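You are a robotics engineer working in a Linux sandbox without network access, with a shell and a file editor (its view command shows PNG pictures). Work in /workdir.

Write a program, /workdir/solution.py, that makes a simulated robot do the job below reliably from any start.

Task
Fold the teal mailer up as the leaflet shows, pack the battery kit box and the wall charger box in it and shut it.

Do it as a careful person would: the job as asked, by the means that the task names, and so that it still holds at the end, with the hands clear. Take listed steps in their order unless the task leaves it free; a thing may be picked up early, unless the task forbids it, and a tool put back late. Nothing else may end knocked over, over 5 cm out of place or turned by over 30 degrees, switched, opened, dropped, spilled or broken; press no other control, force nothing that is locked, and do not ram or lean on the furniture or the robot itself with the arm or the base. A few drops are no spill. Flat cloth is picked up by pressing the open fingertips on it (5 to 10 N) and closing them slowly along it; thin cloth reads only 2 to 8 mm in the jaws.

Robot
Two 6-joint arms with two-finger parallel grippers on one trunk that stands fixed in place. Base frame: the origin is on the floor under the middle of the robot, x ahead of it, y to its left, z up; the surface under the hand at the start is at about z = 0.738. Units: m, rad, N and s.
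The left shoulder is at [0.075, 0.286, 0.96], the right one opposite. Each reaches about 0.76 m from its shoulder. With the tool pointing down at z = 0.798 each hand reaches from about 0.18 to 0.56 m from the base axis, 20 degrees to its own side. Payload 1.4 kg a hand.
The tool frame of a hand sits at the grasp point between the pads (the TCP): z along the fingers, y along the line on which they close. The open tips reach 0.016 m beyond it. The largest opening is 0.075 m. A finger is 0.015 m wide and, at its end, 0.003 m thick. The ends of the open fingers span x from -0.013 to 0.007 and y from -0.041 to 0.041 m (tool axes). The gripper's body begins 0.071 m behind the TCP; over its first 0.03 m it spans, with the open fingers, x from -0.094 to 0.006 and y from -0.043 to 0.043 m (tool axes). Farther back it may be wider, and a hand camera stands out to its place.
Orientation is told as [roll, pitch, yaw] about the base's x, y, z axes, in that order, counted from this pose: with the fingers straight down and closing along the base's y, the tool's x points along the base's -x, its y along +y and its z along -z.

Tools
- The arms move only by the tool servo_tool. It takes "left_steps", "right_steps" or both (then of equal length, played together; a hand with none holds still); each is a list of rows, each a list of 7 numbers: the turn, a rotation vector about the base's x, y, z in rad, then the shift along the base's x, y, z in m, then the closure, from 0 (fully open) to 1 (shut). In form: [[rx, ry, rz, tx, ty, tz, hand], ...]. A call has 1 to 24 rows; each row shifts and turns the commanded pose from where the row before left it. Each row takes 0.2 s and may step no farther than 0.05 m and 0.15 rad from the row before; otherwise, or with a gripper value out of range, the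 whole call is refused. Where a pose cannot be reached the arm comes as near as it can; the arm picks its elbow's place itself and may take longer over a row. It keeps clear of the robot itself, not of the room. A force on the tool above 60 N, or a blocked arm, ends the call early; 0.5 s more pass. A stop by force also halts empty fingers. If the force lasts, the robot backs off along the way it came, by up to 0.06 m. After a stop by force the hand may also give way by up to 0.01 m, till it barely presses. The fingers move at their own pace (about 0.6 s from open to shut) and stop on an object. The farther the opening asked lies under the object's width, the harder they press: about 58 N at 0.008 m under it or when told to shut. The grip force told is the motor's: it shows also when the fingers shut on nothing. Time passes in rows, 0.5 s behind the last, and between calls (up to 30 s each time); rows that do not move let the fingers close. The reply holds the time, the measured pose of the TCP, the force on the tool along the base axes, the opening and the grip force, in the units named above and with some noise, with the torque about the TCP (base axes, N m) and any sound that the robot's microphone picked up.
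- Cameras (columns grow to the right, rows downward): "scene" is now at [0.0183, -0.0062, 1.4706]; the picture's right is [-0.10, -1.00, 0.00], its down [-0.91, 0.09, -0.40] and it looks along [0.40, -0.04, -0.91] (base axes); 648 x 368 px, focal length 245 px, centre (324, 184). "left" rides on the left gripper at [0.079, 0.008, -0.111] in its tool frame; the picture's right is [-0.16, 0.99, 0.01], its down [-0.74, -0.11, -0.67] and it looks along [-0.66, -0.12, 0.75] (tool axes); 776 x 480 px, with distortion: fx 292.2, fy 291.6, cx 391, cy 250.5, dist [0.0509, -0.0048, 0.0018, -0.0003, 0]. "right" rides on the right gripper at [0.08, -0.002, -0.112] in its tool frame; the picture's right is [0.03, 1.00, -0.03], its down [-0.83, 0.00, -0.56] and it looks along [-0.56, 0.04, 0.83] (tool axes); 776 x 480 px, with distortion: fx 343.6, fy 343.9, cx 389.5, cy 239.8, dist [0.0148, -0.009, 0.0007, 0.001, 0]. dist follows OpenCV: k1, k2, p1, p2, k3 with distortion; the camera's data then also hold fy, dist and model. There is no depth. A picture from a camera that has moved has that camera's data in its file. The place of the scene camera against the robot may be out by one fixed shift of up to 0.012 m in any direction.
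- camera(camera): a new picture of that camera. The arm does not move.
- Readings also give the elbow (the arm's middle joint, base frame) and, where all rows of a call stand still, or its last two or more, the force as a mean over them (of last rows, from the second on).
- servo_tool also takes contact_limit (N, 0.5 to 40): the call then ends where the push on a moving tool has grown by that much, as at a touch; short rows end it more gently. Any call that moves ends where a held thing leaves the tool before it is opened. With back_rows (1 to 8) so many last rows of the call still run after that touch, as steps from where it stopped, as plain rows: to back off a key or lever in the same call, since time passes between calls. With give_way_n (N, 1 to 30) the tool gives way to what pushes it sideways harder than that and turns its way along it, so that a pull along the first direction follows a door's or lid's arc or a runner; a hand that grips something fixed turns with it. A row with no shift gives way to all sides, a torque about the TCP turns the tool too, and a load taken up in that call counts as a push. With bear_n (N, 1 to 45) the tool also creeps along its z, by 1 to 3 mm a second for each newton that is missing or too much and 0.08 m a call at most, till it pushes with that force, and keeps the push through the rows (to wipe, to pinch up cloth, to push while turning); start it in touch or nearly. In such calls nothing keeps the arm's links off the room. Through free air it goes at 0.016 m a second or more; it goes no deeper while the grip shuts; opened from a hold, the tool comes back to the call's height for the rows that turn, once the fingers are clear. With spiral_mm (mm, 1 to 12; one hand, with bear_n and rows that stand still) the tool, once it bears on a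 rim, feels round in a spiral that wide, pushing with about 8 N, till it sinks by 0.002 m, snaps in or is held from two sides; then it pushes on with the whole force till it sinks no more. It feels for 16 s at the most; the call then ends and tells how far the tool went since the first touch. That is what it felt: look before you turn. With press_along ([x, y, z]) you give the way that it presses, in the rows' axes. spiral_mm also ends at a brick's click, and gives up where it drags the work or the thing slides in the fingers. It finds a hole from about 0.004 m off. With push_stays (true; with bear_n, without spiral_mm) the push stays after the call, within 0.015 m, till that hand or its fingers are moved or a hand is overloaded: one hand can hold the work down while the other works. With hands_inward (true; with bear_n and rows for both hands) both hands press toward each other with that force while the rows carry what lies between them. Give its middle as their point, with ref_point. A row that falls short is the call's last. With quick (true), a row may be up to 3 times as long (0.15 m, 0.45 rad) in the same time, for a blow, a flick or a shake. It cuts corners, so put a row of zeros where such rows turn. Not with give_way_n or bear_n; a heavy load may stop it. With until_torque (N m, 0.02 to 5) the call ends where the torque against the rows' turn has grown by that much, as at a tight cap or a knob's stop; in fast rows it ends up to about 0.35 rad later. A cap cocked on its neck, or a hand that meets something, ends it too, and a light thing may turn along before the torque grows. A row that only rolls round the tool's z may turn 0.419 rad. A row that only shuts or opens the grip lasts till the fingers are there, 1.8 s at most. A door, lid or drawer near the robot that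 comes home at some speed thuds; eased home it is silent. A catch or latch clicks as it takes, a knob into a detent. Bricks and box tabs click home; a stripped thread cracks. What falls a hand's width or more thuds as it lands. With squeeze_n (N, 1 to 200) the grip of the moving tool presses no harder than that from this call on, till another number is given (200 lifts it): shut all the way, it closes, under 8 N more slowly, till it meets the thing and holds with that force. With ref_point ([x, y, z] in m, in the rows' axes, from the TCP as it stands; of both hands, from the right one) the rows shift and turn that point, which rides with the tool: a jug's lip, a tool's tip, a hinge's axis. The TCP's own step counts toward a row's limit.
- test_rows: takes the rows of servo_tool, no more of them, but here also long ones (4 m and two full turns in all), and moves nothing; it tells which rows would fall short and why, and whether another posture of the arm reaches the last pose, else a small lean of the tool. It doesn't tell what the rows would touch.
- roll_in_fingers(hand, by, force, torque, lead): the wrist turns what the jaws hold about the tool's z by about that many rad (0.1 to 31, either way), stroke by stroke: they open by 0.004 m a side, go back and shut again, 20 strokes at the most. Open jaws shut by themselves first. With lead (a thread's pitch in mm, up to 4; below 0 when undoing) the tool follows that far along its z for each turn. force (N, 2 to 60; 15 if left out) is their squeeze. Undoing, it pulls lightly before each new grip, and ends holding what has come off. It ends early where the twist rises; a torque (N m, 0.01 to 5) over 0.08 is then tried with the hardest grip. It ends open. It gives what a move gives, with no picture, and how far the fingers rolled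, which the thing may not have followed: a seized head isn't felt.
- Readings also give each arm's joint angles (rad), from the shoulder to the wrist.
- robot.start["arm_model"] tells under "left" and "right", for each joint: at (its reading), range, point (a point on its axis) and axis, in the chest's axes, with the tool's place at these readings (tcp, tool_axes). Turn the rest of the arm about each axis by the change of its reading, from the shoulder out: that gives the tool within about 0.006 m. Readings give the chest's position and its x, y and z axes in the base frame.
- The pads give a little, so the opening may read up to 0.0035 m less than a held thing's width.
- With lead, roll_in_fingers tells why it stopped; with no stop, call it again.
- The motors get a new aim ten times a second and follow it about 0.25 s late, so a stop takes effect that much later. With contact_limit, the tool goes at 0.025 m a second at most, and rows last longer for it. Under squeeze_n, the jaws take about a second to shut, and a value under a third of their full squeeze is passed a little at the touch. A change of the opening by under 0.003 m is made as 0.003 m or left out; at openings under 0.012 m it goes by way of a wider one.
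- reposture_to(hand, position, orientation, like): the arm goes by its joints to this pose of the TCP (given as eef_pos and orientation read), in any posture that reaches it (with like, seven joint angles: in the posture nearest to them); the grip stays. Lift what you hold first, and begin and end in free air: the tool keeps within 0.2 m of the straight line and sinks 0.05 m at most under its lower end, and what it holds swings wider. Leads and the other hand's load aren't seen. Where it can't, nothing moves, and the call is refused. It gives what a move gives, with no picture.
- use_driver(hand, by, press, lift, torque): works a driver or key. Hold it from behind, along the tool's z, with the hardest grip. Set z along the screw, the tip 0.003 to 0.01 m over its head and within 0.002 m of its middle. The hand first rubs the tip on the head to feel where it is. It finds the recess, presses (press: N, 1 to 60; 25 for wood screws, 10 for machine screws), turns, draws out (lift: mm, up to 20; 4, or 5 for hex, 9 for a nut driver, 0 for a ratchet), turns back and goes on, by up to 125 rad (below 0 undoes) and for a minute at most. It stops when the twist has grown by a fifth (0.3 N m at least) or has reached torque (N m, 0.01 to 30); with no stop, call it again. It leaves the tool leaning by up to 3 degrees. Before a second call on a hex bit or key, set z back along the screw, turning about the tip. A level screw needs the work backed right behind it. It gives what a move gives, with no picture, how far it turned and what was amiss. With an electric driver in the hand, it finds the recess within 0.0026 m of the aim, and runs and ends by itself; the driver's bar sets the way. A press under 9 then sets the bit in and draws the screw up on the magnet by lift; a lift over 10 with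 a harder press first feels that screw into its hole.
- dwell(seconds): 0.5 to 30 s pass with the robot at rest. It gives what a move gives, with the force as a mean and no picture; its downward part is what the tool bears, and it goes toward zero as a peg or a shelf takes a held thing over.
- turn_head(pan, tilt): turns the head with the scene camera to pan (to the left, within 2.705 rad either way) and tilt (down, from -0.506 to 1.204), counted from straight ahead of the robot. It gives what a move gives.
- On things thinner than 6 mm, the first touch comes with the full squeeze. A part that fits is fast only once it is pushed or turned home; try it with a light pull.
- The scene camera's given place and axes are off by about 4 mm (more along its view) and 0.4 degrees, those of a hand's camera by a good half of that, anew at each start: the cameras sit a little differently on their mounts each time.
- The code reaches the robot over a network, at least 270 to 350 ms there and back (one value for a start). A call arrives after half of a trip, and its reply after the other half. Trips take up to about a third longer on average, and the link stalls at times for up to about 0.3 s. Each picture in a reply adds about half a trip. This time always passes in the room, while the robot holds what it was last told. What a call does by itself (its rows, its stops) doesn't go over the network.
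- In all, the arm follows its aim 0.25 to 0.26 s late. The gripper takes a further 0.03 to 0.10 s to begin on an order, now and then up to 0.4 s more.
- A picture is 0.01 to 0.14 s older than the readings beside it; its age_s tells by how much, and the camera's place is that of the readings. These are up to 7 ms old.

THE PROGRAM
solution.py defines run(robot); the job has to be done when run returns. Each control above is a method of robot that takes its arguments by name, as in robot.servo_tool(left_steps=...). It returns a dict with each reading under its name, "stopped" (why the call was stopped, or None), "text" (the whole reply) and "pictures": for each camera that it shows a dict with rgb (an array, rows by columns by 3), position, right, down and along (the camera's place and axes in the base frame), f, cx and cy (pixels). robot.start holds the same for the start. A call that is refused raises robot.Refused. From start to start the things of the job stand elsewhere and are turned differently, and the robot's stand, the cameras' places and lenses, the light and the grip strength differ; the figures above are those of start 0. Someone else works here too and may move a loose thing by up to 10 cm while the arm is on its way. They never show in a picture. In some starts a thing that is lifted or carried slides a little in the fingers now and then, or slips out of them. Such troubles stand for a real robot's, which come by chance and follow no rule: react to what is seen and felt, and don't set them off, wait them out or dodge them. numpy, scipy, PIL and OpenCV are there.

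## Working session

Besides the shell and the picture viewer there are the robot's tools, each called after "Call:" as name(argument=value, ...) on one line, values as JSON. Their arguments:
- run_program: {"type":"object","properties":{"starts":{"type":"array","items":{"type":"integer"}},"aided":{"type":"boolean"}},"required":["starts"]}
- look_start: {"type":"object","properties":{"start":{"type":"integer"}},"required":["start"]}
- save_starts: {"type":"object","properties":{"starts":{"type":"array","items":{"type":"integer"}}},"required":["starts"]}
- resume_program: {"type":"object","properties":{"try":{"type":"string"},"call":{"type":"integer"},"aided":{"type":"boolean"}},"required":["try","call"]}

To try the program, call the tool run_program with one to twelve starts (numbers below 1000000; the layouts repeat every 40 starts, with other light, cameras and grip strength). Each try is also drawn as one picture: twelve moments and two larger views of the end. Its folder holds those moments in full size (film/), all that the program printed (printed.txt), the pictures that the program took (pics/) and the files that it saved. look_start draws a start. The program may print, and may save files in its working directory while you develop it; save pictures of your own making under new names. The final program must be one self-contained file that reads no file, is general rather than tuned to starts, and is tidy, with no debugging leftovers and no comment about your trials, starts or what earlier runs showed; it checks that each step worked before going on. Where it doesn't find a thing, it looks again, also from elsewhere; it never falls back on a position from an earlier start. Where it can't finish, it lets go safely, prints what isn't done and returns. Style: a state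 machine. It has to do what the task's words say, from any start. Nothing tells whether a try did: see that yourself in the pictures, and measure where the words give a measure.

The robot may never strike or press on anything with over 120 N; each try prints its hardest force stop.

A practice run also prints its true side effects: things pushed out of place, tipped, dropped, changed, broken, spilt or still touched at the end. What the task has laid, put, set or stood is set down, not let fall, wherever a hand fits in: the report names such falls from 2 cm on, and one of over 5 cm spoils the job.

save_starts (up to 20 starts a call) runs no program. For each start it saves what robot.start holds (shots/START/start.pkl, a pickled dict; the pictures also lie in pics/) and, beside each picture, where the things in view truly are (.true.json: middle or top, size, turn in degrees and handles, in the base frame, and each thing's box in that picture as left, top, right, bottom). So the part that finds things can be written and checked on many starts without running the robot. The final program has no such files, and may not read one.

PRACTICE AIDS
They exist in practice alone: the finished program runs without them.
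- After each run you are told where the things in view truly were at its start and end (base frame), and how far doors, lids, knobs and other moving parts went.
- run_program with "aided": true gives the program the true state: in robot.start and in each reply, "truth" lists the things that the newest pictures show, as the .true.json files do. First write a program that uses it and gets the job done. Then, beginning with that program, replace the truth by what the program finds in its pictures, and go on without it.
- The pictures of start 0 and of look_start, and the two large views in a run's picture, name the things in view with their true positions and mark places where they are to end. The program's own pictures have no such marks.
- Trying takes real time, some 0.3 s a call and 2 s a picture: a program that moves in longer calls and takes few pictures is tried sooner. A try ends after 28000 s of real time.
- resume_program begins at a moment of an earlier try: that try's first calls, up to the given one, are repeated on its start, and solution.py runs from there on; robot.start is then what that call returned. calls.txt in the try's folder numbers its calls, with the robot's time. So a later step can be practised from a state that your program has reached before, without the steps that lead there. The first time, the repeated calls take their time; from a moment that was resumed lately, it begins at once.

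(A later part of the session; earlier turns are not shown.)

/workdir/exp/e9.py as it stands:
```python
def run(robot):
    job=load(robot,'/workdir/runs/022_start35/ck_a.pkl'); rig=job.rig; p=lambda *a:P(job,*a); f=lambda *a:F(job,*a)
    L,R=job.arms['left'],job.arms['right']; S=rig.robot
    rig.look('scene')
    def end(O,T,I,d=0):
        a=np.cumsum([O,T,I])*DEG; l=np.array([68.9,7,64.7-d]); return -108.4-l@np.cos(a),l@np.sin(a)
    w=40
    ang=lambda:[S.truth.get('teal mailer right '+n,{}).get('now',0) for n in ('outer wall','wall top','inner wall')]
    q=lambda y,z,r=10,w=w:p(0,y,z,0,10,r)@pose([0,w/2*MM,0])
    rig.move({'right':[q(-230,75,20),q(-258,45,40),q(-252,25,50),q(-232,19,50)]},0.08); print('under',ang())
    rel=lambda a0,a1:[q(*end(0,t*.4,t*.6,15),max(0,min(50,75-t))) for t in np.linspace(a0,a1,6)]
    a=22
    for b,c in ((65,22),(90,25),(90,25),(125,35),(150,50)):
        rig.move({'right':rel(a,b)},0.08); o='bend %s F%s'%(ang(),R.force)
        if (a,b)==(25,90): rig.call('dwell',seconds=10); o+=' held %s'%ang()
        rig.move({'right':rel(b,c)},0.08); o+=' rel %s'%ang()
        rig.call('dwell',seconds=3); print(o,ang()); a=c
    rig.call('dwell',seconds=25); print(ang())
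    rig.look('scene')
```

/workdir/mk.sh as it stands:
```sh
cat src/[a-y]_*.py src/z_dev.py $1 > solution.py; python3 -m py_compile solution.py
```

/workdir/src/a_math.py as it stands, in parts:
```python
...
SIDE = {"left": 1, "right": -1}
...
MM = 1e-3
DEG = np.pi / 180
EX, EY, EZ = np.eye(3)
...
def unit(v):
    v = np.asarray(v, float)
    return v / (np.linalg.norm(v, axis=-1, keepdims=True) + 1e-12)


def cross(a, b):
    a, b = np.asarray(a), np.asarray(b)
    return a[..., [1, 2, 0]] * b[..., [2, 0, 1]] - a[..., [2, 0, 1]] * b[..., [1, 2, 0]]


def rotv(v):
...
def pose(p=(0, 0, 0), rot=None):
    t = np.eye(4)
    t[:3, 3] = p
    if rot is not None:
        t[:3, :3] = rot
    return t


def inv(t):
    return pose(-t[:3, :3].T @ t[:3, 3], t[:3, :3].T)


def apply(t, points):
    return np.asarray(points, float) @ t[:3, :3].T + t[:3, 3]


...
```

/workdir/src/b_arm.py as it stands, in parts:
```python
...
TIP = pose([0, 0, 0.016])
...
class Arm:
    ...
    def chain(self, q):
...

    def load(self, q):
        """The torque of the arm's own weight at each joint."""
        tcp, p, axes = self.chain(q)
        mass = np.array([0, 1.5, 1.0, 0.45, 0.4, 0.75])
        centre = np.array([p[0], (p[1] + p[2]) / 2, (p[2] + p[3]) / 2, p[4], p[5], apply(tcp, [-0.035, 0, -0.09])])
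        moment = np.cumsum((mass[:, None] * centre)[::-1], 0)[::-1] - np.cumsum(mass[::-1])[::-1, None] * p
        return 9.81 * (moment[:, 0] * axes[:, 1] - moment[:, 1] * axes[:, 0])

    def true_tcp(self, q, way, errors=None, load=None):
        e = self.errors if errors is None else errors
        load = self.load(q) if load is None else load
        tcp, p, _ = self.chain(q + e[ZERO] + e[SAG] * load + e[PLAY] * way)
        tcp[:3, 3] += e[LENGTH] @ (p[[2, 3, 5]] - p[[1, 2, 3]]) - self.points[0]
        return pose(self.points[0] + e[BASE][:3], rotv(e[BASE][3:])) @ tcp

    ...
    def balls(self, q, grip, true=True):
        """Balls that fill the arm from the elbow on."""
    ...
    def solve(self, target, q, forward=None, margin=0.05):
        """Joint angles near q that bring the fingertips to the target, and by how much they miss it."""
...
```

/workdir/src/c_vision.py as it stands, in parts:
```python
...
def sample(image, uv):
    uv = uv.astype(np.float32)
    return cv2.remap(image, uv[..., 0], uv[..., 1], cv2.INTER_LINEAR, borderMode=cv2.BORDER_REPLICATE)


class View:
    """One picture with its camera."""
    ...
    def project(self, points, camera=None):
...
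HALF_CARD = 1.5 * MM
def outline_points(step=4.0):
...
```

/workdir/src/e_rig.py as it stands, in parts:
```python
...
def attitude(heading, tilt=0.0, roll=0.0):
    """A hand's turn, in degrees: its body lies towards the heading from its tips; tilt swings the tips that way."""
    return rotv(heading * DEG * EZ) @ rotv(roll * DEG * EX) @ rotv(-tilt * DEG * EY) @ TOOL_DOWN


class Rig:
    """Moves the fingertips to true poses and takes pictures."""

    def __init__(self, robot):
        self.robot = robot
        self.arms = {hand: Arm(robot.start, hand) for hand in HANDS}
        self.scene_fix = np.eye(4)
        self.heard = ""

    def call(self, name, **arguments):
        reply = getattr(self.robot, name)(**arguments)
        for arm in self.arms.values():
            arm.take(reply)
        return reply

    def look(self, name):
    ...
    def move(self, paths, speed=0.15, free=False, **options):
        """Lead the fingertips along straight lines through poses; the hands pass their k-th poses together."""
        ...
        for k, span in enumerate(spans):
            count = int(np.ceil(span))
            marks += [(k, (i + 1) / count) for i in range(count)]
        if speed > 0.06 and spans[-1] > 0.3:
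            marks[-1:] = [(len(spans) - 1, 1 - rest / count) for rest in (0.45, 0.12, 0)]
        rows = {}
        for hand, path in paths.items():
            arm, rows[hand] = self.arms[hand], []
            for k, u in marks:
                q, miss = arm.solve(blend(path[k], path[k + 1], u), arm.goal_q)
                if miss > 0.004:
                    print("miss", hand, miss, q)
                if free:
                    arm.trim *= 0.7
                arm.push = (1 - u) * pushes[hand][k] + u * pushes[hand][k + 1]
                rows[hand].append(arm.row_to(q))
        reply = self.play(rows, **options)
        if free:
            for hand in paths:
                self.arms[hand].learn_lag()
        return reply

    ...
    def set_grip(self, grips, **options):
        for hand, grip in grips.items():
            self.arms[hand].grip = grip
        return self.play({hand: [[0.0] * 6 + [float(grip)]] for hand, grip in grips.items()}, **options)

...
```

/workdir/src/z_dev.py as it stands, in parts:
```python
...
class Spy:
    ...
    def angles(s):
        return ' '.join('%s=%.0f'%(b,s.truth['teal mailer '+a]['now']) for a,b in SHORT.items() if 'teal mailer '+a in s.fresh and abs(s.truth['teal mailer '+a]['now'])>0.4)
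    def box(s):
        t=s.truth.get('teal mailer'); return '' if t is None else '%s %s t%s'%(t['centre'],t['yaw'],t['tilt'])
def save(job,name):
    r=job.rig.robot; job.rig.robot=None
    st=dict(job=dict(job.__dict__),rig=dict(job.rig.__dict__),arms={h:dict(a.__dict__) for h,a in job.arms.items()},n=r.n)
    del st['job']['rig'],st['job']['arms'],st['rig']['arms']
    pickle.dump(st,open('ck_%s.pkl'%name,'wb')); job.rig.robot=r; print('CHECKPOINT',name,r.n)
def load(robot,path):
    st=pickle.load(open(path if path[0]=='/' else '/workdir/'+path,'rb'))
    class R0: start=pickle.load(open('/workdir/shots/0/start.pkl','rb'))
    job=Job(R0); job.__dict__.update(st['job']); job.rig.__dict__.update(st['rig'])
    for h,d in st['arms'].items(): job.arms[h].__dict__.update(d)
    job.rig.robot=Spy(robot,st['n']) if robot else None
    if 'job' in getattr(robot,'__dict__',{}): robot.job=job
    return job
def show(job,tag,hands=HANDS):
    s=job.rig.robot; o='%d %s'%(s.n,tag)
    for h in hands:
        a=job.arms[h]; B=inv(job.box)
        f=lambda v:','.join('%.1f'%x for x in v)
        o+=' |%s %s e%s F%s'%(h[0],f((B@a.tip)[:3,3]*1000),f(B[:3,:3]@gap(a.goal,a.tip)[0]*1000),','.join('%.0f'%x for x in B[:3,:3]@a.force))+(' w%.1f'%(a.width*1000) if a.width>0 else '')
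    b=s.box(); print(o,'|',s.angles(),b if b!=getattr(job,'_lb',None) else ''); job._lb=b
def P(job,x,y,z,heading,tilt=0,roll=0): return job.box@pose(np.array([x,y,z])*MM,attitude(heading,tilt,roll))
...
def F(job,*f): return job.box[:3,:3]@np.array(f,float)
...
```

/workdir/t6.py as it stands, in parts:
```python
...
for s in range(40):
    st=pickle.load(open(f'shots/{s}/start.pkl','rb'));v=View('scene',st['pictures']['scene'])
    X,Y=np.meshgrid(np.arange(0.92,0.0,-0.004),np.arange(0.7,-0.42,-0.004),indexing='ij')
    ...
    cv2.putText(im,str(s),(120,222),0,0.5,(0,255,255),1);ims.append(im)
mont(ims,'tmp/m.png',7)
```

Call:
resume_program(try="runs/011_start35", call=34, aided=true)

```text
start 35: the program ran to its end; ended at 143 s after 28 calls; force stops 0; side effects: post box is still touched; post box back is still touched; picture: runs/028_start35/film.png
truly, at the start (base frame, m): teal mailer middle [0.415, 0.032, 0.749], turned -93.0 degrees; battery kit box middle [0.621, -0.221, 0.756], turned -160.0 degrees; teal mailer inside top [0.419, 0.032, 0.75], turned -93.0 degrees; wall charger box middle [0.401, -0.259, 0.761], turned 163.0 degrees; teal mailer right inner wall middle [0.403, -0.186, 0.749], turned to 0.0 degrees (shut 90.0, open 0.0); teal mailer right wall top middle [0.405, -0.148, 0.749], turned to 0.0 degrees (shut 90.0, open 0.0); teal mailer right front ear middle [0.308, -0.097, 0.749], turned to -0.0 degrees (shut 90.0, open 0.0); teal mailer right outer wall middle [0.407, -0.111, 0.749], turned to 0.0 degrees (shut 90.0, open 0.0); yellow cloth middle [0.463, 0.563, 0.766], its own corners [[0.547, 0.576, 0.753], [0.496, 0.514, 0.75], [0.377, 0.542, 0.748], [0.424, 0.676, 0.75]], 29% lying open; teal mailer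 left inner wall middle [0.428, 0.25, 0.749], turned to 0.0 degrees (shut 90.0, open 0.0); camera module middle [0.485, -0.385, 0.765], turned -106.0 degrees; teal mailer left wall top middle [0.426, 0.213, 0.749], turned to 0.0 degrees (shut 90.0, open 0.0); teal mailer left front ear middle [0.324, 0.173, 0.749], turned to -0.0 degrees (shut 90.0, open 0.0); teal mailer right back ear middle [0.507, -0.108, 0.749], turned to 0.0 degrees (shut 90.0, open 0.0); camera module middle [0.472, -0.432, 0.765], turned -106.0 degrees; teal mailer left outer wall middle [0.424, 0.175, 0.749], turned to 0.0 degrees (shut 90.0, open 0.0)
truly, at the end (base frame, m): teal mailer middle [0.417, 0.04, 0.749], turned -96.0 degrees; battery kit box middle [0.621, -0.221, 0.756], turned -160.0 degrees; teal mailer inside top [0.421, 0.039, 0.75], turned -96.0 degrees; wall charger box middle [0.401, -0.259, 0.761], turned 163.0 degrees; teal mailer right front ear middle [0.312, -0.084, 0.772], turned to 20.3 degrees (shut 90.0, open 0.0); teal mailer back wall middle [0.517, 0.03, 0.749], turned to -0.0 degrees (shut 90.0, open 0.0); teal mailer front wall middle [0.319, 0.049, 0.762], turned to 23.6 degrees (shut 90.0, open 0.0); teal mailer left back ear middle [0.529, 0.164, 0.749], turned to 0.0 degrees (shut 90.0, open 0.0); teal mailer left outer wall middle [0.431, 0.182, 0.749], turned to 0.0 degrees (shut 90.0, open 0.0); teal mailer left wall top middle [0.434, 0.22, 0.749], turned to -0.0 degrees (shut 90.0, open 0.0); teal mailer right outer wall middle [0.403, -0.102, 0.749], turned to 0.0 degrees (shut 90.0, open 0.0); teal mailer right wall top middle [0.399, -0.14, 0.749], turned to -0.0 degrees (shut 90.0, open 0.0); teal mailer lid middle [0.616, 0.02, 0.749], turned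 to 0.0 degrees (shut 90.0, open 0.0); teal mailer left front ear middle [0.333, 0.184, 0.762], turned to 0.0 degrees (shut 90.0, open 0.0); teal mailer left lid wing middle [0.629, 0.143, 0.749], turned to 0.0 degrees (shut 90.0, open 0.0); teal mailer left inner wall middle [0.438, 0.257, 0.749], turned to -0.0 degrees (shut 90.0, open 0.0)
truly, parts that move: teal mailer right inner wall turns from 90 (shut) to 0 (open) degrees: 0 at the start, 0 to 0 on the way, -0 at the end; teal mailer right wall top turns from 90 (shut) to 0 (open) degrees: 0 at the start, 0 to 0 on the way, -0 at the end; teal mailer right front ear turns from 90 (shut) to 0 (open) degrees: -0 at the start, -0 to 46 on the way, 20.3 at the end; teal mailer right outer wall turns from 90 (shut) to 0 (open) degrees: 0 at the start, 0 to 0 on the way, 0 at the end; teal mailer left inner wall turns from 90 (shut) to 0 (open) degrees: 0 at the start, 0 to 0 on the way, -0 at the end; teal mailer left wall top turns from 90 (shut) to 0 (open) degrees: 0 at the start, 0 to 0 on the way, -0 at the end; teal mailer left front ear turns from 90 (shut) to 0 (open) degrees: -0 at the start, -0 to -0 on the way, 0 at the end; teal mailer right back ear turns from 90 (shut) to 0 (open) degrees: 0 at the start, 0 to 0 on the way, 0 at the end
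40 in |l -98.7,12.7,-1.7 e-3.7,2.7,-2.7 F-1,6,20 |r -95.9,-147.7,1.0 e-0.9,0.6,-0.6 F0,-8,7 w30.4 |  [0.415, 0.032, 0.749] -93.0 t0
41 up |r -97.6,-129.6,44.4 e-2.6,-2.2,-1.6 F-0,-7,3 w30.1 | rFE=46 
42 rel | rFE=20 
CHECKPOINT ear 42
45 under |l 48.6,48.0,0.3 e-1.4,2.9,-0.7 F-3,-1,21 w74.9 |r -99.1,-151.1,26.2 e0.2,-1.1,-1.3 F-2,-2,2 w74.9 | rFE=20 
46 slid |r -99.7,-102.6,19.7 e-0.4,-52.6,-5.8 F-4,-11,3 w74.9 | F=2 rFE=20 [0.416, 0.033, 0.749] -93.0 t0
49 arc |r -97.8,-103.6,24.4 e-2.3,-53.6,-12.3 F-6,-8,-4 w74.9 | F=6 rFE=20 
50 arc |r -95.3,-103.5,35.5 e-7.6,-53.5,-15.1 F-7,-8,-6 w74.9 | F=15 rFE=20 
51 arc |r -77.2,-102.8,50.8 e-11.0,-53.1,-14.0 F-7,-8,-2 w74.9 | F=34 rFE=22 [0.422, 0.036, 0.749] -93.0 t0
52 arc |r -60.2,-103.9,59.0 e-24.2,-53.9,-7.6 F-13,-9,4 w74.9 | F=52 rFE=21 
set 23.6
CHECKPOINT a 53
bend 23.6 [-2.8 -1.2  0.5] 23.6 [0.417, 0.04, 0.749] -96.0 t0
bend 23.6 [-3.6 -1.5  0.8] 23.6 [0.417, 0.04, 0.749] -96.0 t0
bend 23.6 [-3.7 -1.6  6.3] 23.6 [0.417, 0.04, 0.749] -96.0 t0
CHECKPOINT b 61
```

```bash
cd /workdir && cat > exp/e11.py <<'E'
def run(robot):
    job=load(robot,'/workdir/runs/028_start35/ck_a.pkl'); rig=job.rig; p=lambda *a:P(job,*a); f=lambda *a:F(job,*a)
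    L,R=job.arms['left'],job.arms['right']; S=rig.robot
    rig.look('scene')
    job.box=pose(job.box[:3,3]+[0.002,0.008,0],rotv(-3*DEG*EZ)@job.box[:3,:3])
    ang=lambda n='front wall':S.truth.get('teal mailer '+n,{}).get('now',0)
    w=75
    q=lambda x,y,z,r=-35,w=w,t=15:p(x,y,z,90,t,r)@pose([0,-w/2*MM,0])
    arc=lambda a,r,n=0,t=0:(q(-66.4-r*np.cos(a*DEG),-50,r*np.sin(a*DEG)-1,np.interp(a,[30,80],[-35,-20])),f(n*np.cos(a*DEG)+t*np.sin(a*DEG),0,-n*np.sin(a*DEG)+t*np.cos(a*DEG)))
    rig.move({'right':[q(-145,-50,15),q(-125,-50,15)]},0.08)
    for a in ((35,60,1,5),(55,58,0,6),(85,55,0,6)):
        rig.move({'right':arc(*a)},0.05); show(job,'arc',['right'])
    rig.move({'right':[arc(60,55),arc(35,55),arc(30,85)]},0.05); print('set',ang())
    rig.set_grip({'right':1})
    c=lambda a,r=55:q(-66.4-r*np.cos(a*DEG)-3*np.sin(a*DEG),-50,r*np.sin(a*DEG)-3*np.cos(a*DEG),np.interp(a,[40,120],[-20,0]),0,30)
    rig.move({'right':[c(35,85),c(28,75),c(35)]},0.1)
    for a in (120,150,178):
        rig.move({'right':[(c(b),f(5*np.sin(b*DEG),0,5*np.cos(b*DEG))) for b in np.linspace(45,a,8)]},0.08); o='bend %s %s'%(ang(),R.force)
        rig.look('scene')
        rig.move({'right':[c(b) for b in np.linspace(a,35,8)]},0.08); print(o,ang(),S.box(),S.angles())
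    save(job,'b')
    rig.look('scene')
E
sh mk.sh exp/e11.py; python3 dry.py
```

```text
dry time 35 calls 71
```

Call:
resume_program(try="runs/028_start35", call=53, aided=true)

```text
start 35: the program ran to its end; ended at 156 s after 18 calls; force stops 0; side effects: post box is still touched; post box front is still touched; post box back is still touched; picture: runs/029_start35/film.png
truly, at the start (base frame, m): teal mailer middle [0.415, 0.032, 0.749], turned -93.0 degrees; battery kit box middle [0.621, -0.221, 0.756], turned -160.0 degrees; teal mailer inside top [0.419, 0.032, 0.75], turned -93.0 degrees; wall charger box middle [0.401, -0.259, 0.761], turned 163.0 degrees; teal mailer right inner wall middle [0.403, -0.186, 0.749], turned to 0.0 degrees (shut 90.0, open 0.0); teal mailer right wall top middle [0.405, -0.148, 0.749], turned to 0.0 degrees (shut 90.0, open 0.0); teal mailer right front ear middle [0.308, -0.097, 0.749], turned to -0.0 degrees (shut 90.0, open 0.0); teal mailer right outer wall middle [0.407, -0.111, 0.749], turned to 0.0 degrees (shut 90.0, open 0.0); yellow cloth middle [0.463, 0.563, 0.766], its own corners [[0.547, 0.576, 0.753], [0.496, 0.514, 0.75], [0.377, 0.542, 0.748], [0.424, 0.676, 0.75]], 29% lying open; teal mailer left inner wall middle [0.428, 0.25, 0.749], turned to 0.0 degrees (shut 90.0, open 0.0); camera module middle [0.485, -0.385, 0.765], turned -106.0 degrees; teal mailer left wall top middle [0.426, 0.213, 0.749], turned to 0.0 degrees (shut 90.0, open 0.0); teal mailer left front ear middle [0.324, 0.173, 0.749], turned to -0.0 degrees (shut 90.0, open 0.0); teal mailer right back ear middle [0.507, -0.108, 0.749], turned to 0.0 degrees (shut 90.0, open 0.0); camera module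 middle [0.472, -0.432, 0.765], turned -106.0 degrees; teal mailer left outer wall middle [0.424, 0.175, 0.749], turned to 0.0 degrees (shut 90.0, open 0.0)
truly, at the end (base frame, m): teal mailer middle [0.418, 0.039, 0.749], turned -95.0 degrees; battery kit box middle [0.621, -0.221, 0.756], turned -160.0 degrees; teal mailer inside top [0.422, 0.039, 0.75], turned -95.0 degrees; wall charger box middle [0.401, -0.259, 0.761], turned 163.0 degrees; teal mailer front wall middle [0.323, 0.047, 0.767], turned to 31.9 degrees (shut 90.0, open 0.0); teal mailer back wall middle [0.519, 0.03, 0.749], turned to -0.0 degrees (shut 90.0, open 0.0); teal mailer right front ear middle [0.317, -0.086, 0.774], turned to 18.2 degrees (shut 90.0, open 0.0); teal mailer left back ear middle [0.529, 0.165, 0.749], turned to 1.3 degrees (shut 90.0, open 0.0); teal mailer left outer wall middle [0.43, 0.181, 0.749], turned to 0.6 degrees (shut 90.0, open 0.0); teal mailer left wall top middle [0.434, 0.219, 0.75], turned to 0.0 degrees (shut 90.0, open 0.0); teal mailer right outer wall middle [0.406, -0.103, 0.749], turned to 0.1 degrees (shut 90.0, open 0.0); teal mailer left front ear middle [0.335, 0.182, 0.766], turned to -0.5 degrees (shut 90.0, open 0.0); teal mailer lid middle [0.618, 0.022, 0.749], turned to 0.0 degrees (shut 90.0, open 0.0); teal mailer left lid wing middle [0.629, 0.144, 0.749], turned to 1.4 degrees (shut 90.0, open 0.0); teal mailer left inner wall middle [0.437, 0.256, 0.75], turned to -0.0 degrees (shut 90.0, open 0.0); teal mailer right wall top middle [0.402, -0.141, 0.749], turned to 1.2 degrees (shut 90.0, open 0.0)
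truly, parts that move: teal mailer right inner wall turns from 90 (shut) to 0 (open) degrees: 0 at the start, 0 to 0 on the way, -0 at the end; teal mailer right wall top turns from 90 (shut) to 0 (open) degrees: 0 at the start, 0 to 4.7 on the way, 1.2 at the end; teal mailer right front ear turns from 90 (shut) to 0 (open) degrees: -0 at the start, -0 to 46 on the way, 18.2 at the end; teal mailer right outer wall turns from 90 (shut) to 0 (open) degrees: 0 at the start, -6.2 to 0.1 on the way, 0.1 at the end; teal mailer left inner wall turns from 90 (shut) to 0 (open) degrees: 0 at the start, 0 to 0 on the way, -0 at the end; teal mailer left wall top turns from 90 (shut) to 0 (open) degrees: 0 at the start, 0 to 0 on the way, 0 at the end; teal mailer left front ear turns from 90 (shut) to 0 (open) degrees: -0 at the start, -0.5 to -0 on the way, -0.5 at the end; teal mailer right back ear turns from 90 (shut) to 0 (open) degrees: 0 at the start, 0 to 0 on the way, 0 at the end
56 arc |r -76.0,-49.8,60.7 e8.2,0.2,6.6 F-6,-1,-4 w74.9 | F=47 rFE=20 [0.417, 0.04, 0.749] -96.0 t0
57 arc |r -52.6,-50.7,71.8 e13.7,-0.9,7.4 F-3,-2,-5 w74.9 | F=70 rFE=20 [0.418, 0.039, 0.749] -95.0 t0
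58 arc |r -24.0,-50.4,72.0 e11.9,-0.4,5.4 F-6,-3,0 w74.9 | F=96 rFE=20 
set 47.8
bend 110.6 [-8.4 -2.1  8.5] 59.4 [0.418, 0.039, 0.749] -95.0 t0 F=59 lFE=-0 lBE=1 lO=1 lW=1 rFE=18 rT=1
bend 59.4 [-3.  -1.4  1. ] 32.4 [0.418, 0.039, 0.749] -95.0 t0 F=32 lFE=-0 lBE=1 lO=1 lW=1 rFE=18 rT=1
bend 46.1 [-3.5 -3.6  7.9] 31.9 [0.418, 0.039, 0.749] -95.0 t0 F=32 lFE=-0 lBE=1 lO=1 lW=1 rFE=18 rT=1
CHECKPOINT b 70
```

```bash
cd /workdir && python3 - <<'E'
s=open('exp/e11.py').read()
s=s[:s.index("    for a in (120,150,178)")]+'''    a0=45
    for a in (100,120,140,160,178):
        rig.move({'right':[(c(b,42),f(4*np.sin(b*DEG),0,4*np.cos(b*DEG))) for b in np.linspace(a0,a,4)]},0.08); show(job,'bend',['right']); a0=a
    rig.move({'right':(c(178,42),f(0,0,-22))},0.08); show(job,'press',['right'])
    rig.look('scene')
    rig.move({'right':[c(b,42) for b in np.linspace(a,35,8)]},0.08); show(job,'rel',[])
    save(job,'b')
    rig.look('scene')
'''
open('exp/e11.py','w').write(s)
E
sh mk.sh exp/e11.py; python3 dry.py
```

```text
dry time 31 calls 70
```

Call:
resume_program(try="runs/028_start35", call=53, aided=true)

```text
start 35: the program ran to its end; ended at 150 s after 17 calls; force stops 0; side effects: post box is still touched; post box back is still touched; picture: runs/030_start35/film.png
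truly, at the start (base frame, m): teal mailer middle [0.415, 0.032, 0.749], turned -93.0 degrees; battery kit box middle [0.621, -0.221, 0.756], turned -160.0 degrees; teal mailer inside top [0.419, 0.032, 0.75], turned -93.0 degrees; wall charger box middle [0.401, -0.259, 0.761], turned 163.0 degrees; teal mailer right inner wall middle [0.403, -0.186, 0.749], turned to 0.0 degrees (shut 90.0, open 0.0); teal mailer right wall top middle [0.405, -0.148, 0.749], turned to 0.0 degrees (shut 90.0, open 0.0); teal mailer right front ear middle [0.308, -0.097, 0.749], turned to -0.0 degrees (shut 90.0, open 0.0); teal mailer right outer wall middle [0.407, -0.111, 0.749], turned to 0.0 degrees (shut 90.0, open 0.0); yellow cloth middle [0.463, 0.563, 0.766], its own corners [[0.547, 0.576, 0.753], [0.496, 0.514, 0.75], [0.377, 0.542, 0.748], [0.424, 0.676, 0.75]], 29% lying open; teal mailer left inner wall middle [0.428, 0.25, 0.749], turned to 0.0 degrees (shut 90.0, open 0.0); camera module middle [0.485, -0.385, 0.765], turned -106.0 degrees; teal mailer left wall top middle [0.426, 0.213, 0.749], turned to 0.0 degrees (shut 90.0, open 0.0); teal mailer left front ear middle [0.324, 0.173, 0.749], turned to -0.0 degrees (shut 90.0, open 0.0); teal mailer right back ear middle [0.507, -0.108, 0.749], turned to 0.0 degrees (shut 90.0, open 0.0); camera module middle [0.472, -0.432, 0.765], turned -106.0 degrees; teal mailer left outer wall middle [0.424, 0.175, 0.749], turned to 0.0 degrees (shut 90.0, open 0.0)
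truly, at the end (base frame, m): teal mailer middle [0.42, 0.038, 0.749], turned -94.0 degrees; battery kit box middle [0.621, -0.221, 0.756], turned -160.0 degrees; teal mailer inside top [0.424, 0.037, 0.75], turned -94.0 degrees; wall charger box middle [0.401, -0.259, 0.761], turned 163.0 degrees; teal mailer front wall middle [0.342, 0.043, 0.781], turned to 70.1 degrees (shut 90.0, open 0.0); teal mailer back wall middle [0.521, 0.03, 0.749], turned to -0.0 degrees (shut 90.0, open 0.0); teal mailer right front ear middle [0.34, -0.091, 0.783], turned to 15.1 degrees (shut 90.0, open 0.0); teal mailer left back ear middle [0.529, 0.165, 0.749], turned to 1.4 degrees (shut 90.0, open 0.0); teal mailer left outer wall middle [0.43, 0.18, 0.749], turned to 0.7 degrees (shut 90.0, open 0.0); teal mailer left wall top middle [0.433, 0.218, 0.75], turned to 0.1 degrees (shut 90.0, open 0.0); teal mailer right outer wall middle [0.41, -0.105, 0.749], turned to 0.0 degrees (shut 90.0, open 0.0); teal mailer left front ear middle [0.351, 0.178, 0.78], turned to -1.3 degrees (shut 90.0, open 0.0); teal mailer lid middle [0.62, 0.023, 0.749], turned to 0.0 degrees (shut 90.0, open 0.0); teal mailer left lid wing middle [0.63, 0.146, 0.749], turned to 1.4 degrees (shut 90.0, open 0.0); teal mailer left inner wall middle [0.436, 0.255, 0.75], turned to -0.0 degrees (shut 90.0, open 0.0); teal mailer right wall top middle [0.407, -0.143, 0.749], turned to 1.3 degrees (shut 90.0, open 0.0)
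truly, parts that move: teal mailer right inner wall turns from 90 (shut) to 0 (open) degrees: 0 at the start, 0 to 0 on the way, 0 at the end; teal mailer right wall top turns from 90 (shut) to 0 (open) degrees: 0 at the start, 0 to 5.5 on the way, 1.3 at the end; teal mailer right front ear turns from 90 (shut) to 0 (open) degrees: -0 at the start, -0 to 20.3 on the way, 15.1 at the end; teal mailer right outer wall turns from 90 (shut) to 0 (open) degrees: 0 at the start, -7 to 0 on the way, 0 at the end; teal mailer left inner wall turns from 90 (shut) to 0 (open) degrees: 0 at the start, 0 to 0 on the way, -0 at the end; teal mailer left wall top turns from 90 (shut) to 0 (open) degrees: 0 at the start, 0 to 0.1 on the way, 0.1 at the end; teal mailer left front ear turns from 90 (shut) to 0 (open) degrees: -0 at the start, -1.8 to -0 on the way, -1.3 at the end; teal mailer right back ear turns from 90 (shut) to 0 (open) degrees: 0 at the start, 0 to 0 on the way, 0 at the end
56 arc |r -75.0,-50.0,61.1 e9.3,-0.0,6.9 F-3,-1,-4 w74.9 | F=48 rFE=20 [0.417, 0.04, 0.749] -96.0 t0
57 arc |r -52.5,-50.5,70.9 e13.8,-0.6,6.5 F-4,-2,-4 w74.9 | F=70 rFE=20 [0.417, 0.04, 0.749] -95.0 t0
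58 arc |r -24.1,-50.2,72.1 e11.8,-0.2,5.5 F-7,-2,-1 w74.9 | F=96 rFE=20 [0.418, 0.039, 0.749] -95.0 t0
set 47.9
62 bend |r -61.3,-43.1,45.8 e0.8,6.9,3.9 F-8,-1,1 | F=96 rFE=20 
63 bend |r -54.3,-42.4,46.6 e-6.3,7.6,8.7 F-10,-2,7 | F=104 lBE=1 lO=1 lW=1 rFE=20 rO=-3 rT=2 [0.418, 0.039, 0.75] -95.0 t1
64 bend |r -52.3,-41.6,39.6 e-16.2,8.5,10.3 F-9,-3,9 | F=109 lBE=1 lO=1 lW=1 rFE=19 rO=-5 rT=4 [0.418, 0.039, 0.751] -95.0 t1
65 bend |r -52.8,-40.5,29.6 e-24.8,9.5,12.4 F-9,-2,12 | F=114 lFE=-1 lBE=2 lO=2 lW=2 rFE=18 rO=-6 rT=5 [0.418, 0.039, 0.752] -95.0 t2
66 bend |r -56.1,-40.6,19.9 e-31.6,9.4,15.4 F-10,-2,16 | F=117 lFE=-1 lBE=2 lO=2 lW=2 rFE=16 rO=-7 rT=6 
67 press |r -68.3,-51.1,-4.1 e-43.8,-1.1,-8.6 F-5,2,25 | F=122 lFE=-2 lBE=2 lO=2 lW=2 rFE=14 rO=-7 rT=5 [0.419, 0.039, 0.752] -95.0 t2
69 rel | F=70 lFE=-1 lBE=1 lO=1 lW=1 rFE=15 rT=1 [0.42, 0.038, 0.749] -94.0 t0
CHECKPOINT b 69
```

```bash
cd /workdir && python3 - <<'E'
s=open('exp/e9.py').read()
s=s[:s.index("    a=22\n")]+'''    rig.move({'right':rel(22,130)},0.1); print(ang())
    rig.move({'right':rel(130,50)+[q(-240,70,10)]},0.1); print(ang())
    rig.set_grip({'right':1})
    c=lambda a,r=45:q(-184-r*np.cos(a*DEG)-3*np.sin(a*DEG),2+r*np.sin(a*DEG)-3*np.cos(a*DEG),np.interp(a,[50,120],[20,-10]),0)
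    rig.move({'right':[c(45,70),c(50)]},0.1); a0=50
    for a in (130,150,178):
        rig.move({'right':[(c(b),f(0,3*np.sin(b*DEG),3*np.cos(b*DEG))) for b in np.linspace(a0,a,4)]},0.08); show(job,'bend',['right']); a0=a
    rig.move({'right':(c(178),f(0,0,-15))},0.08); show(job,'press',['right'])
    rig.look('scene')
    for t in (0,10,25):
        if t:
            rig.move({'right':[c(b) for b in np.linspace(70,178,8)]+[(c(178),f(0,0,-10))]},0.08); rig.call('dwell',seconds=t); print(ang())
        rig.move({'right':[c(b) for b in np.linspace(a,70,8)]},0.08); print('rel',ang())
    rig.call('dwell',seconds=30); print(ang())
'''
open('exp/e9.py','w').write(s)
E
sh mk.sh exp/e9.py; python3 dry.py
```

```text
dry time 45 calls 66
```

Call:
resume_program(try="runs/022_start35", call=47, aided=true)

```text
start 35: the program ran to its end; ended at 212 s after 19 calls; force stops 0; side effects: post box is still touched; picture: runs/031_start35/film.png
truly, at the start (base frame, m): teal mailer middle [0.415, 0.032, 0.749], turned -93.0 degrees; battery kit box middle [0.621, -0.221, 0.756], turned -160.0 degrees; teal mailer inside top [0.419, 0.032, 0.75], turned -93.0 degrees; wall charger box middle [0.401, -0.259, 0.761], turned 163.0 degrees; teal mailer right inner wall middle [0.403, -0.186, 0.749], turned to 0.0 degrees (shut 90.0, open 0.0); teal mailer right wall top middle [0.405, -0.148, 0.749], turned to 0.0 degrees (shut 90.0, open 0.0); teal mailer right front ear middle [0.308, -0.097, 0.749], turned to -0.0 degrees (shut 90.0, open 0.0); teal mailer right outer wall middle [0.407, -0.111, 0.749], turned to 0.0 degrees (shut 90.0, open 0.0); yellow cloth middle [0.463, 0.563, 0.766], its own corners [[0.547, 0.576, 0.753], [0.496, 0.514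, 0.75], [0.377, 0.542, 0.748], [0.424, 0.676, 0.75]], 29% lying open; teal mailer left inner wall middle [0.428, 0.25, 0.749], turned to 0.0 degrees (shut 90.0, open 0.0); camera module middle [0.485, -0.385, 0.765], turned -106.0 degrees; teal mailer left wall top middle [0.426, 0.213, 0.749], turned to 0.0 degrees (shut 90.0, open 0.0); teal mailer left front ear middle [0.324, 0.173, 0.749], turned to -0.0 degrees (shut 90.0, open 0.0); teal mailer right back ear middle [0.507, -0.108, 0.749], turned to 0.0 degrees (shut 90.0, open 0.0); camera module middle [0.472, -0.432, 0.765], turned -106.0 degrees; teal mailer left outer wall middle [0.424, 0.175, 0.749], turned to 0.0 degrees (shut 90.0, open 0.0)
truly, at the end (base frame, m): teal mailer middle [0.416, 0.032, 0.749], turned -93.0 degrees; battery kit box middle [0.621, -0.221, 0.756], turned -160.0 degrees; teal mailer inside top [0.42, 0.032, 0.75], turned -93.0 degrees; wall charger box middle [0.4, -0.262, 0.761], turned 164.0 degrees; teal mailer right inner wall middle [0.406, -0.142, 0.783], turned to 92.8 degrees (shut 90.0, open 0.0); teal mailer right wall top middle [0.405, -0.148, 0.749], turned to 12.5 degrees (shut 90.0, open 0.0); teal mailer left outer wall middle [0.424, 0.175, 0.749], turned to 0.0 degrees (shut 90.0, open 0.0); teal mailer right outer wall middle [0.407, -0.11, 0.749], turned to -0.0 degrees (shut 90.0, open 0.0); teal mailer left wall top middle [0.426, 0.213, 0.749], turned to -0.0 degrees (shut 90.0, open 0.0); teal mailer left front ear middle [0.324, 0.173, 0.749], turned to 0.0 degrees (shut 90.0, open 0.0); teal mailer front wall middle [0.315, 0.038, 0.749], turned to 0.0 degrees (shut 90.0, open 0.0); teal mailer left back ear middle [0.523, 0.162, 0.749], turned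 to 0.0 degrees (shut 90.0, open 0.0); teal mailer back wall middle [0.517, 0.027, 0.749], turned to 0.0 degrees (shut 90.0, open 0.0); teal mailer right front ear middle [0.308, -0.097, 0.749], turned to -0.0 degrees (shut 90.0, open 0.0); teal mailer right back ear middle [0.508, -0.108, 0.749], turned to 0.0 degrees (shut 90.0, open 0.0); teal mailer left inner wall middle [0.428, 0.25, 0.749], turned to 0.0 degrees (shut 90.0, open 0.0)
truly, parts that move: teal mailer right inner wall turns from 90 (shut) to 0 (open) degrees: 0 at the start, 0 to 154.2 on the way, 92.8 at the end; teal mailer right wall top turns from 90 (shut) to 0 (open) degrees: 0 at the start, 0 to 25.8 on the way, 12.5 at the end; teal mailer right front ear turns from 90 (shut) to 0 (open) degrees: -0 at the start, -0 to -0 on the way, -0 at the end; teal mailer right outer wall turns from 90 (shut) to 0 (open) degrees: 0 at the start, 0 to 2.4 on the way, -0 at the end; teal mailer left inner wall turns from 90 (shut) to 0 (open) degrees: 0 at the start, 0 to 0 on the way, 0 at the end; teal mailer left wall top turns from 90 (shut) to 0 (open) degrees: 0 at the start, 0 to 0 on the way, -0 at the end; teal mailer left front ear turns from 90 (shut) to 0 (open) degrees: -0 at the start, -0 to -0 on the way, 0 at the end; teal mailer right back ear turns from 90 (shut) to 0 (open) degrees: 0 at the start, 0 to 0 on the way, 0 at the end
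under [0.0, 6.9, 23.2]
[0.0, 23.0, 92.4]
[0.7, 10.0, 46.5]
54 bend |r 5.0,-151.9,36.9 e5.0,5.5,-1.5 F-1,-4,1 | rO=2 rT=20 rI=112 
55 bend |r 2.1,-143.7,24.2 e2.1,2.9,-2.9 F-3,-4,2 | rT=20 rI=131 
56 bend |r 2.5,-138.4,6.7 e2.4,0.7,0.1 F0,-0,4 | rT=21 rI=154 
57 press |r 1.7,-137.5,1.9 e1.6,1.6,-4.7 F-1,-1,15 | rT=26 rI=154 
rel [-0.0, 11.9, 89.8]
[-0.0, 25.8, 154.2]
rel [-0.0, 12.5, 92.8]
[-0.0, 25.8, 154.2]
rel [-0.0, 12.5, 92.8]
[-0.0, 12.5, 92.8]
```

```bash
cd /workdir && cat lib.py mont.py && ls shots/0 shots/0/pics && python3 - <<'E'
import json,glob
d=json.load(open(glob.glob('/workdir/shots/10/pics/*scene.true.json')[0]))
d=d if isinstance(d,list) else d.get('things',d)
for t in d: print(str(t)[:170]) if 'teal mailer ' not in t['name'] else 0
E
cat > top.py <<'E'
from lib import *
import sys,json,glob
ims=[]
for s in map(int,sys.argv[1:]):
    st=pickle.load(open(f'shots/{s}/start.pkl','rb')); v=View('scene',st['pictures']['scene'])
    c=0.004; xs=np.arange(0.95,0.0,-c); ys=np.arange(0.75,-0.6,-c)
    g=np.stack([*np.meshgrid(xs,ys,indexing='ij'),np.full((len(xs),len(ys)),0.74)],-1)
    im=sample(v.rgb,v.project(g))[...,::-1].copy()
    px=lambda p:(int((0.75-p[1])/c),int((0.95-p[0])/c))
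    for p in outline_points()[0]: cv2.circle(im,px(p+[0.37,0.06,0]),0,(0,0,255),-1)
    cv2.line(im,px((0.15,0.45)),px((0.15,-0.45)),(255,0,0))
    cv2.putText(im,str(s),(3,15),0,0.5,(0,255,255),1); ims.append(im)
cv2.imwrite('tmp/m.png',np.vstack([np.hstack(ims[i:i+5]) for i in range(0,len(ims),5)]))
E
python3 top.py $(seq 0 19)
```

```text
import glob
for _f in sorted(glob.glob('/workdir/src/[a-z]_*.py')): exec(compile(open(_f).read(),_f,'exec'))
from mont import mont
import sys,cv2,numpy as np
def mont(files,out,cols=2,scale=1.0,label=True):
    ims=[]
    for f in files:
        im=cv2.imread(f) if isinstance(f,str) else f
        if scale!=1: im=cv2.resize(im,None,fx=scale,fy=scale,interpolation=cv2.INTER_AREA if scale<1 else cv2.INTER_CUBIC)
        if label and isinstance(f,str): cv2.putText(im,'/'.join(f.split('/')[-3:])[-40:],(3,12),0,0.4,(0,255,255),1)
        ims.append(im)
    h=max(i.shape[0] for i in ims);w=max(i.shape[1] for i in ims)
    rows=(len(ims)+cols-1)//cols
    M=np.zeros((rows*h,cols*w,3),np.uint8)
    for k,im in enumerate(ims):
        M[k//cols*h:k//cols*h+im.shape[0],k%cols*w:k%cols*w+im.shape[1]]=im
    cv2.imwrite(out,M)
if __name__=='__main__':
    mont(sys.argv[4:],sys.argv[1],int(sys.argv[2]),float(sys.argv[3]))
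shots/0:
pics
start.pkl

shots/0/pics:
000_left.json
000_left.png
000_left.true.json
000_right.json
000_right.png
000_right.true.json
000_scene.json
000_scene.png
000_scene.true.json
{'name': 'teal mailer', 'centre': [0.311, 0.294, 0.744], 'size': [0.216, 0.133, 0.003], 'yaw': -72.0, 'tilt': 0, 'foot_top_z': [0.742, 0.745], 'box': [259, 175, 324, 214]
{'name': 'battery kit box', 'centre': [0.57, 0.053, 0.751], 'size': [0.096, 0.048, 0.018], 'yaw': -151.0, 'tilt': 0, 'foot_top_z': [0.742, 0.76], 'box': [370, 151, 387, 1
{'name': 'wall charger box', 'centre': [0.454, 0.027, 0.756], 'size': [0.082, 0.046, 0.028], 'yaw': -100.0, 'tilt': 0, 'foot_top_z': [0.742, 0.77], 'box': [362, 176, 389,
```

View /workdir/tmp/m.png

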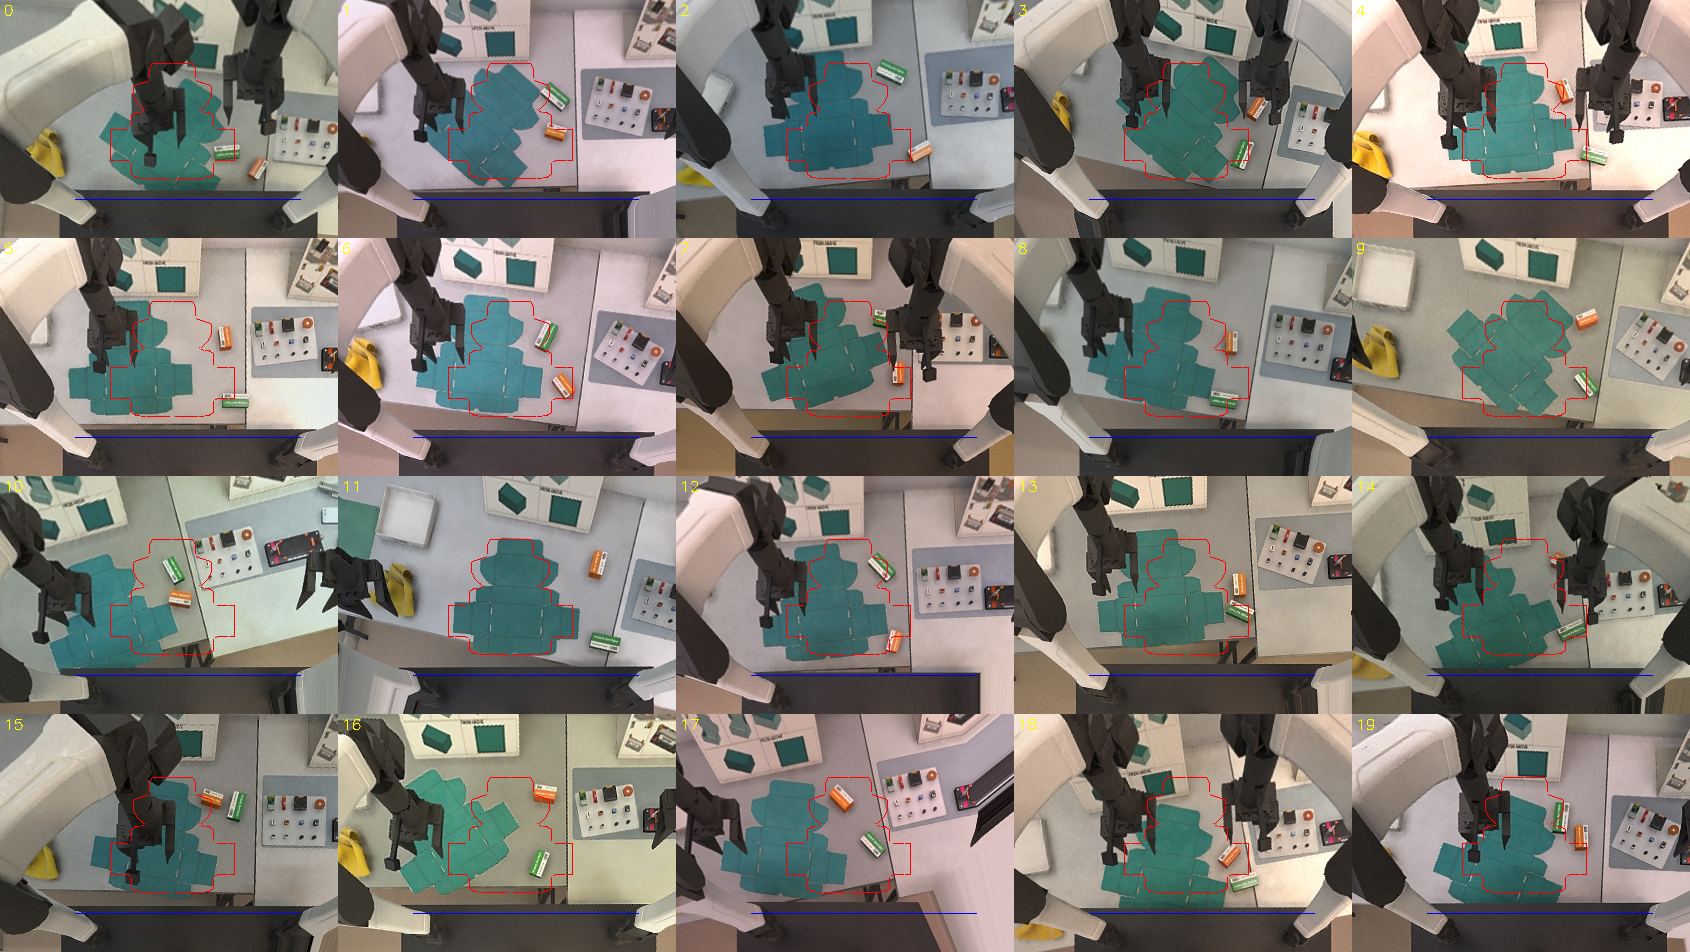

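```bash
cd /workdir && cat > src/d_blank.py <<'E'


# ---------------------------------------------------------------- the mailer

def mailer_panels():
    """Name: parent, a point of the crease, the way out from it and the outline, all on the flat blank in mm."""
    def strip(x0, x1, y):
        return [(x0, -y), (x1, -y), (x1, y), (x0, y)]

    flap = [(265.4, 90.5), (306, 90.5), (314, 89), (321, 84.5), (326, 78), (327.5, 70)]
    panels = {"base": (None, (0, 0), (1, 0), strip(-66.4, 66.4, 108.4)),
              "front": ("base", (-66.4, 0), (-1, 0), strip(-135.5, -66.4, 104.9)),
              "back": ("base", (66.4, 0), (1, 0), strip(66.4, 135.6, 104.9)),
              "lid": ("back", (135.6, 0), (1, 0), strip(135.6, 265.4, 97.2)),
              "flap": ("lid", (265.4, 0), (1, 0), flap + [(x, -y) for x, y in flap[::-1]])}
    ear = [(69, 104.9), (133.3, 104.9), (131, 141), (117.7, 165.7), (73, 165.7), (69, 162)]
    wing = [(138, 97.2), (140, 107), (145, 117), (152, 127), (163, 137), (176, 146.5), (192, 155), (238, 155),
            (257, 97.2)]
    for side, s in SIDE.items():
        for name, parent, x, y, outline in (
                ("front ear", "front", -66.4, 104.9, [(-x, y) for x, y in ear]),
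                ("back ear", "back", 66.4, 104.9, ear),
                ("wing", "lid", 135.6, 97.2, wing),
                ("outer", "base", 0, 108.4, [(-67.5, 108.4), (67.5, 108.4), (67.5, 177.3), (-67.5, 177.3)]),
                ("top", side + " outer", 0, 177.3, [(-63.5, 177.3), (63.5, 177.3), (63.2, 184.3), (-63.2, 184.3)]),
                ("inner", side + " top", 0, 184.3, [(-63.2, 184.3), (63.2, 184.3), (60.5, 249), (-60.5, 249)])):
            panels[f"{side} {name}"] = (parent, (x, s * y), (0, s), [(u, s * v) for u, v in outline])
    return panels


class Panel:
    def __init__(self, parent, crease, out, outline):
        self.parent = parent
        self.crease = np.r_[crease, 0] * MM
        self.out = np.r_[out, 0.0]
        self.axis = cross(self.out, EZ)
        corners = np.c_[outline, np.zeros(len(outline))] * MM
        if cross(corners, np.roll(corners, -1, 0))[:, 2].sum() < 0:
            corners = corners[::-1]
        self.corners = corners
        self.normals = cross(unit(np.roll(corners, -1, 0) - corners), EZ)
        self.offsets = (self.normals * corners).sum(1)


PANELS = {name: Panel(*data) for name, data in mailer_panels().items()}


class Mailer:
    """The mailer's pose and the angle of each crease in degrees."""

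    def __init__(self, place, angles=None):
        self.place = place
        self.angles = {name: 0.0 for name in PANELS if name != "base"} | (angles or {})
        self.frames = {"base": place}
        for name, angle in self.angles.items():
            panel = PANELS[name]
            turn = rotv(angle * DEG * panel.axis)
            self.frames[name] = self.frames[panel.parent] @ pose(panel.crease - turn @ panel.crease, turn)

    def bent(self, angles):
        return Mailer(self.place, self.angles | angles)

    def point(self, name, x, y, z=0.0):
        """Where the point of a panel is now that lies at x, y, z (mm) on the flat blank."""
        return apply(self.frames[name], np.array([x, y, z]) * MM)

    def gaps(self, balls, names=PANELS):
        out = {}
        for name in names:
            panel, local = PANELS[name], apply(inv(self.frames[name]), balls[:, :3])
            beyond = np.maximum((local @ panel.normals.T - panel.offsets).max(1), 0)
            out[name] = (np.hypot(beyond, np.maximum(np.abs(local[:, 2]) - HALF_CARD, 0)) - balls[:, 3]).min()
        return out
E
python3 - <<'E'
s=open('/workdir/src/z_dev.py').read()
s+='''TRUE={n:'teal mailer '+{'front':'front wall','back':'back wall','flap':'tuck flap'}.get(n,n.replace('wing','lid wing').replace('outer','outer wall').replace('inner','inner wall').replace('top','wall top')) for n in PANELS if n!='base'}
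def true_mailer(S,old=None):
    m=Mailer(np.eye(4),{n:S.truth[t]['now'] for n,t in TRUE.items() if t in S.truth})
    A,B=[],[]
    for n,c in (('front',(-101,0)),('back',(101,0)),('lid',(200.5,0)),('left outer',(0,142.9)),('right outer',(0,-142.9)),('left top',(0,180.8)),('right top',(0,-180.8))):
        if TRUE[n] in S.fresh: A.append(m.point(n,*c)); B.append(S.truth[TRUE[n]]['centre'])
    if len(A)<2: return old
    A,B=np.array(A),np.array(B); a,b=A-A.mean(0),B-B.mean(0)
    R=rotv(np.arctan2(cross(a,b)[:,2].sum(),(a*b)[:,:2].sum())*EZ)
    return Mailer(pose(B.mean(0)-R@A.mean(0),R),m.angles)
def sync(job,look=True):
    if look: job.rig.look('scene')
    m=true_mailer(job.rig.robot)
    if m is None:
        job.m=getattr(job,'m',None) or Mailer(job.box); return job.m
    if not hasattr(job,'off'): job.off=job.box@inv(m.place)
    z=job.box[2,3]; job.box=job.off@m.place; job.box[2,3]=z
    job.m=Mailer(job.box,m.angles); return job.m
'''
s=s.replace("del st['job']['rig']","st['job'].pop('m',None)\n    del st['job']['rig']")
open('/workdir/src/z_dev.py','w').write(s)
s=open('/workdir/src/b_arm.py').read()
s=s.replace('''        load = self.load(q) if load is None else load
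''','''        load = self.load(q, self.push) if load is None else load
''').replace('''    def load(self, q):
        """The torque of the arm's own weight at each joint."""''','''    def load(self, q, push=(0, 0, 0)):
        """The torque at each joint of the arm's own weight and of a push with the fingertips."""''').replace('''        return 9.81 * (moment[:, 0] * axes[:, 1] - moment[:, 1] * axes[:, 0])
''','''        weight = 9.81 * (moment[:, 0] * axes[:, 1] - moment[:, 1] * axes[:, 0])
        return weight - cross(axes, (tcp @ TIP)[:3, 3] - p) @ push
''')
open('/workdir/src/b_arm.py','w').write(s)
s=open('/workdir/src/e_rig.py').read()
s=s.replace('''                arm.push = (1 - u) * pushes[hand][k] + u * pushes[hand][k + 1]
''','').replace('''            for k, u in marks:
''','''            for k, u in marks:
                arm.push = (1 - u) * pushes[hand][k] + u * pushes[hand][k + 1]
''')
open('/workdir/src/e_rig.py','w').write(s)
E
cat > reach.py <<'E'
from lib import *
job=load(None,'runs/011_start35/ck_cal.pkl'); a=job.arms['right']
print('feasible pitch (tips away from shoulder +) by radius and height above table')
for z in (0,0.06,0.12,0.18,0.25,0.3):
    o=''
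    for r in (0.15,0.2,0.25,0.3,0.35,0.4,0.45,0.5,0.55,0.6,0.65,0.7):
        ok=[t for t in range(-70,100,5) if a.solve(pose([0.06+r,-0.3,0.74+z],attitude(0,t)),np.array([0,0.5,1.5,1.0,1.57,0]),lambda q:a.chain(q)[0]@TIP,0.1)[1]<1e-3]
        o+=' %.2f:%s'%(r,'%d..%d'%(ok[0],ok[-1]) if ok else '-')
    print(z,o)
print(a.low.round(2).tolist(),a.high.round(2).tolist())
E
python3 reach.py
```

```text
feasible pitch (tips away from shoulder +) by radius and height above table
0  0.15:-65..15 0.20:-55..25 0.25:-45..35 0.30:-35..50 0.35:-25..55 0.40:-15..60 0.45:-5..65 0.50:5..70 0.55:15..75 0.60:25..85 0.65:40..90 0.70:50..95
0.06  0.15:-60..25 0.20:-45..30 0.25:-35..40 0.30:-30..50 0.35:-20..65 0.40:-10..70 0.45:-5..70 0.50:5..75 0.55:15..80 0.60:30..85 0.65:40..95 0.70:50..95
0.12  0.15:-45..45 0.20:-35..45 0.25:-30..50 0.30:-20..55 0.35:-15..65 0.40:-5..75 0.45:0..80 0.50:10..80 0.55:20..85 0.60:30..90 0.65:40..95 0.70:55..95
0.18  0.15:-25..50 0.20:-20..60 0.25:-15..60 0.30:-10..65 0.35:-5..75 0.40:0..85 0.45:10..85 0.50:15..90 0.55:25..90 0.60:35..95 0.65:45..95 0.70:55..95
0.25  0.15:5..55 0.20:0..65 0.25:0..80 0.30:5..80 0.35:5..85 0.40:10..95 0.45:15..95 0.50:25..95 0.55:35..95 0.60:40..95 0.65:50..95 0.70:65..95
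0.3  0.15:25..65 0.20:15..75 0.25:15..85 0.30:15..90 0.35:15..95 0.40:20..95 0.45:25..95 0.50:30..95 0.55:40..95 0.60:50..95 0.65:55..95 0.70:70..95
[-2.58, -1.54, 0.03, -1.54, 0.03, -2.06] [3.02, 2.06, 3.05, 1.54, 3.11, 2.06]
```

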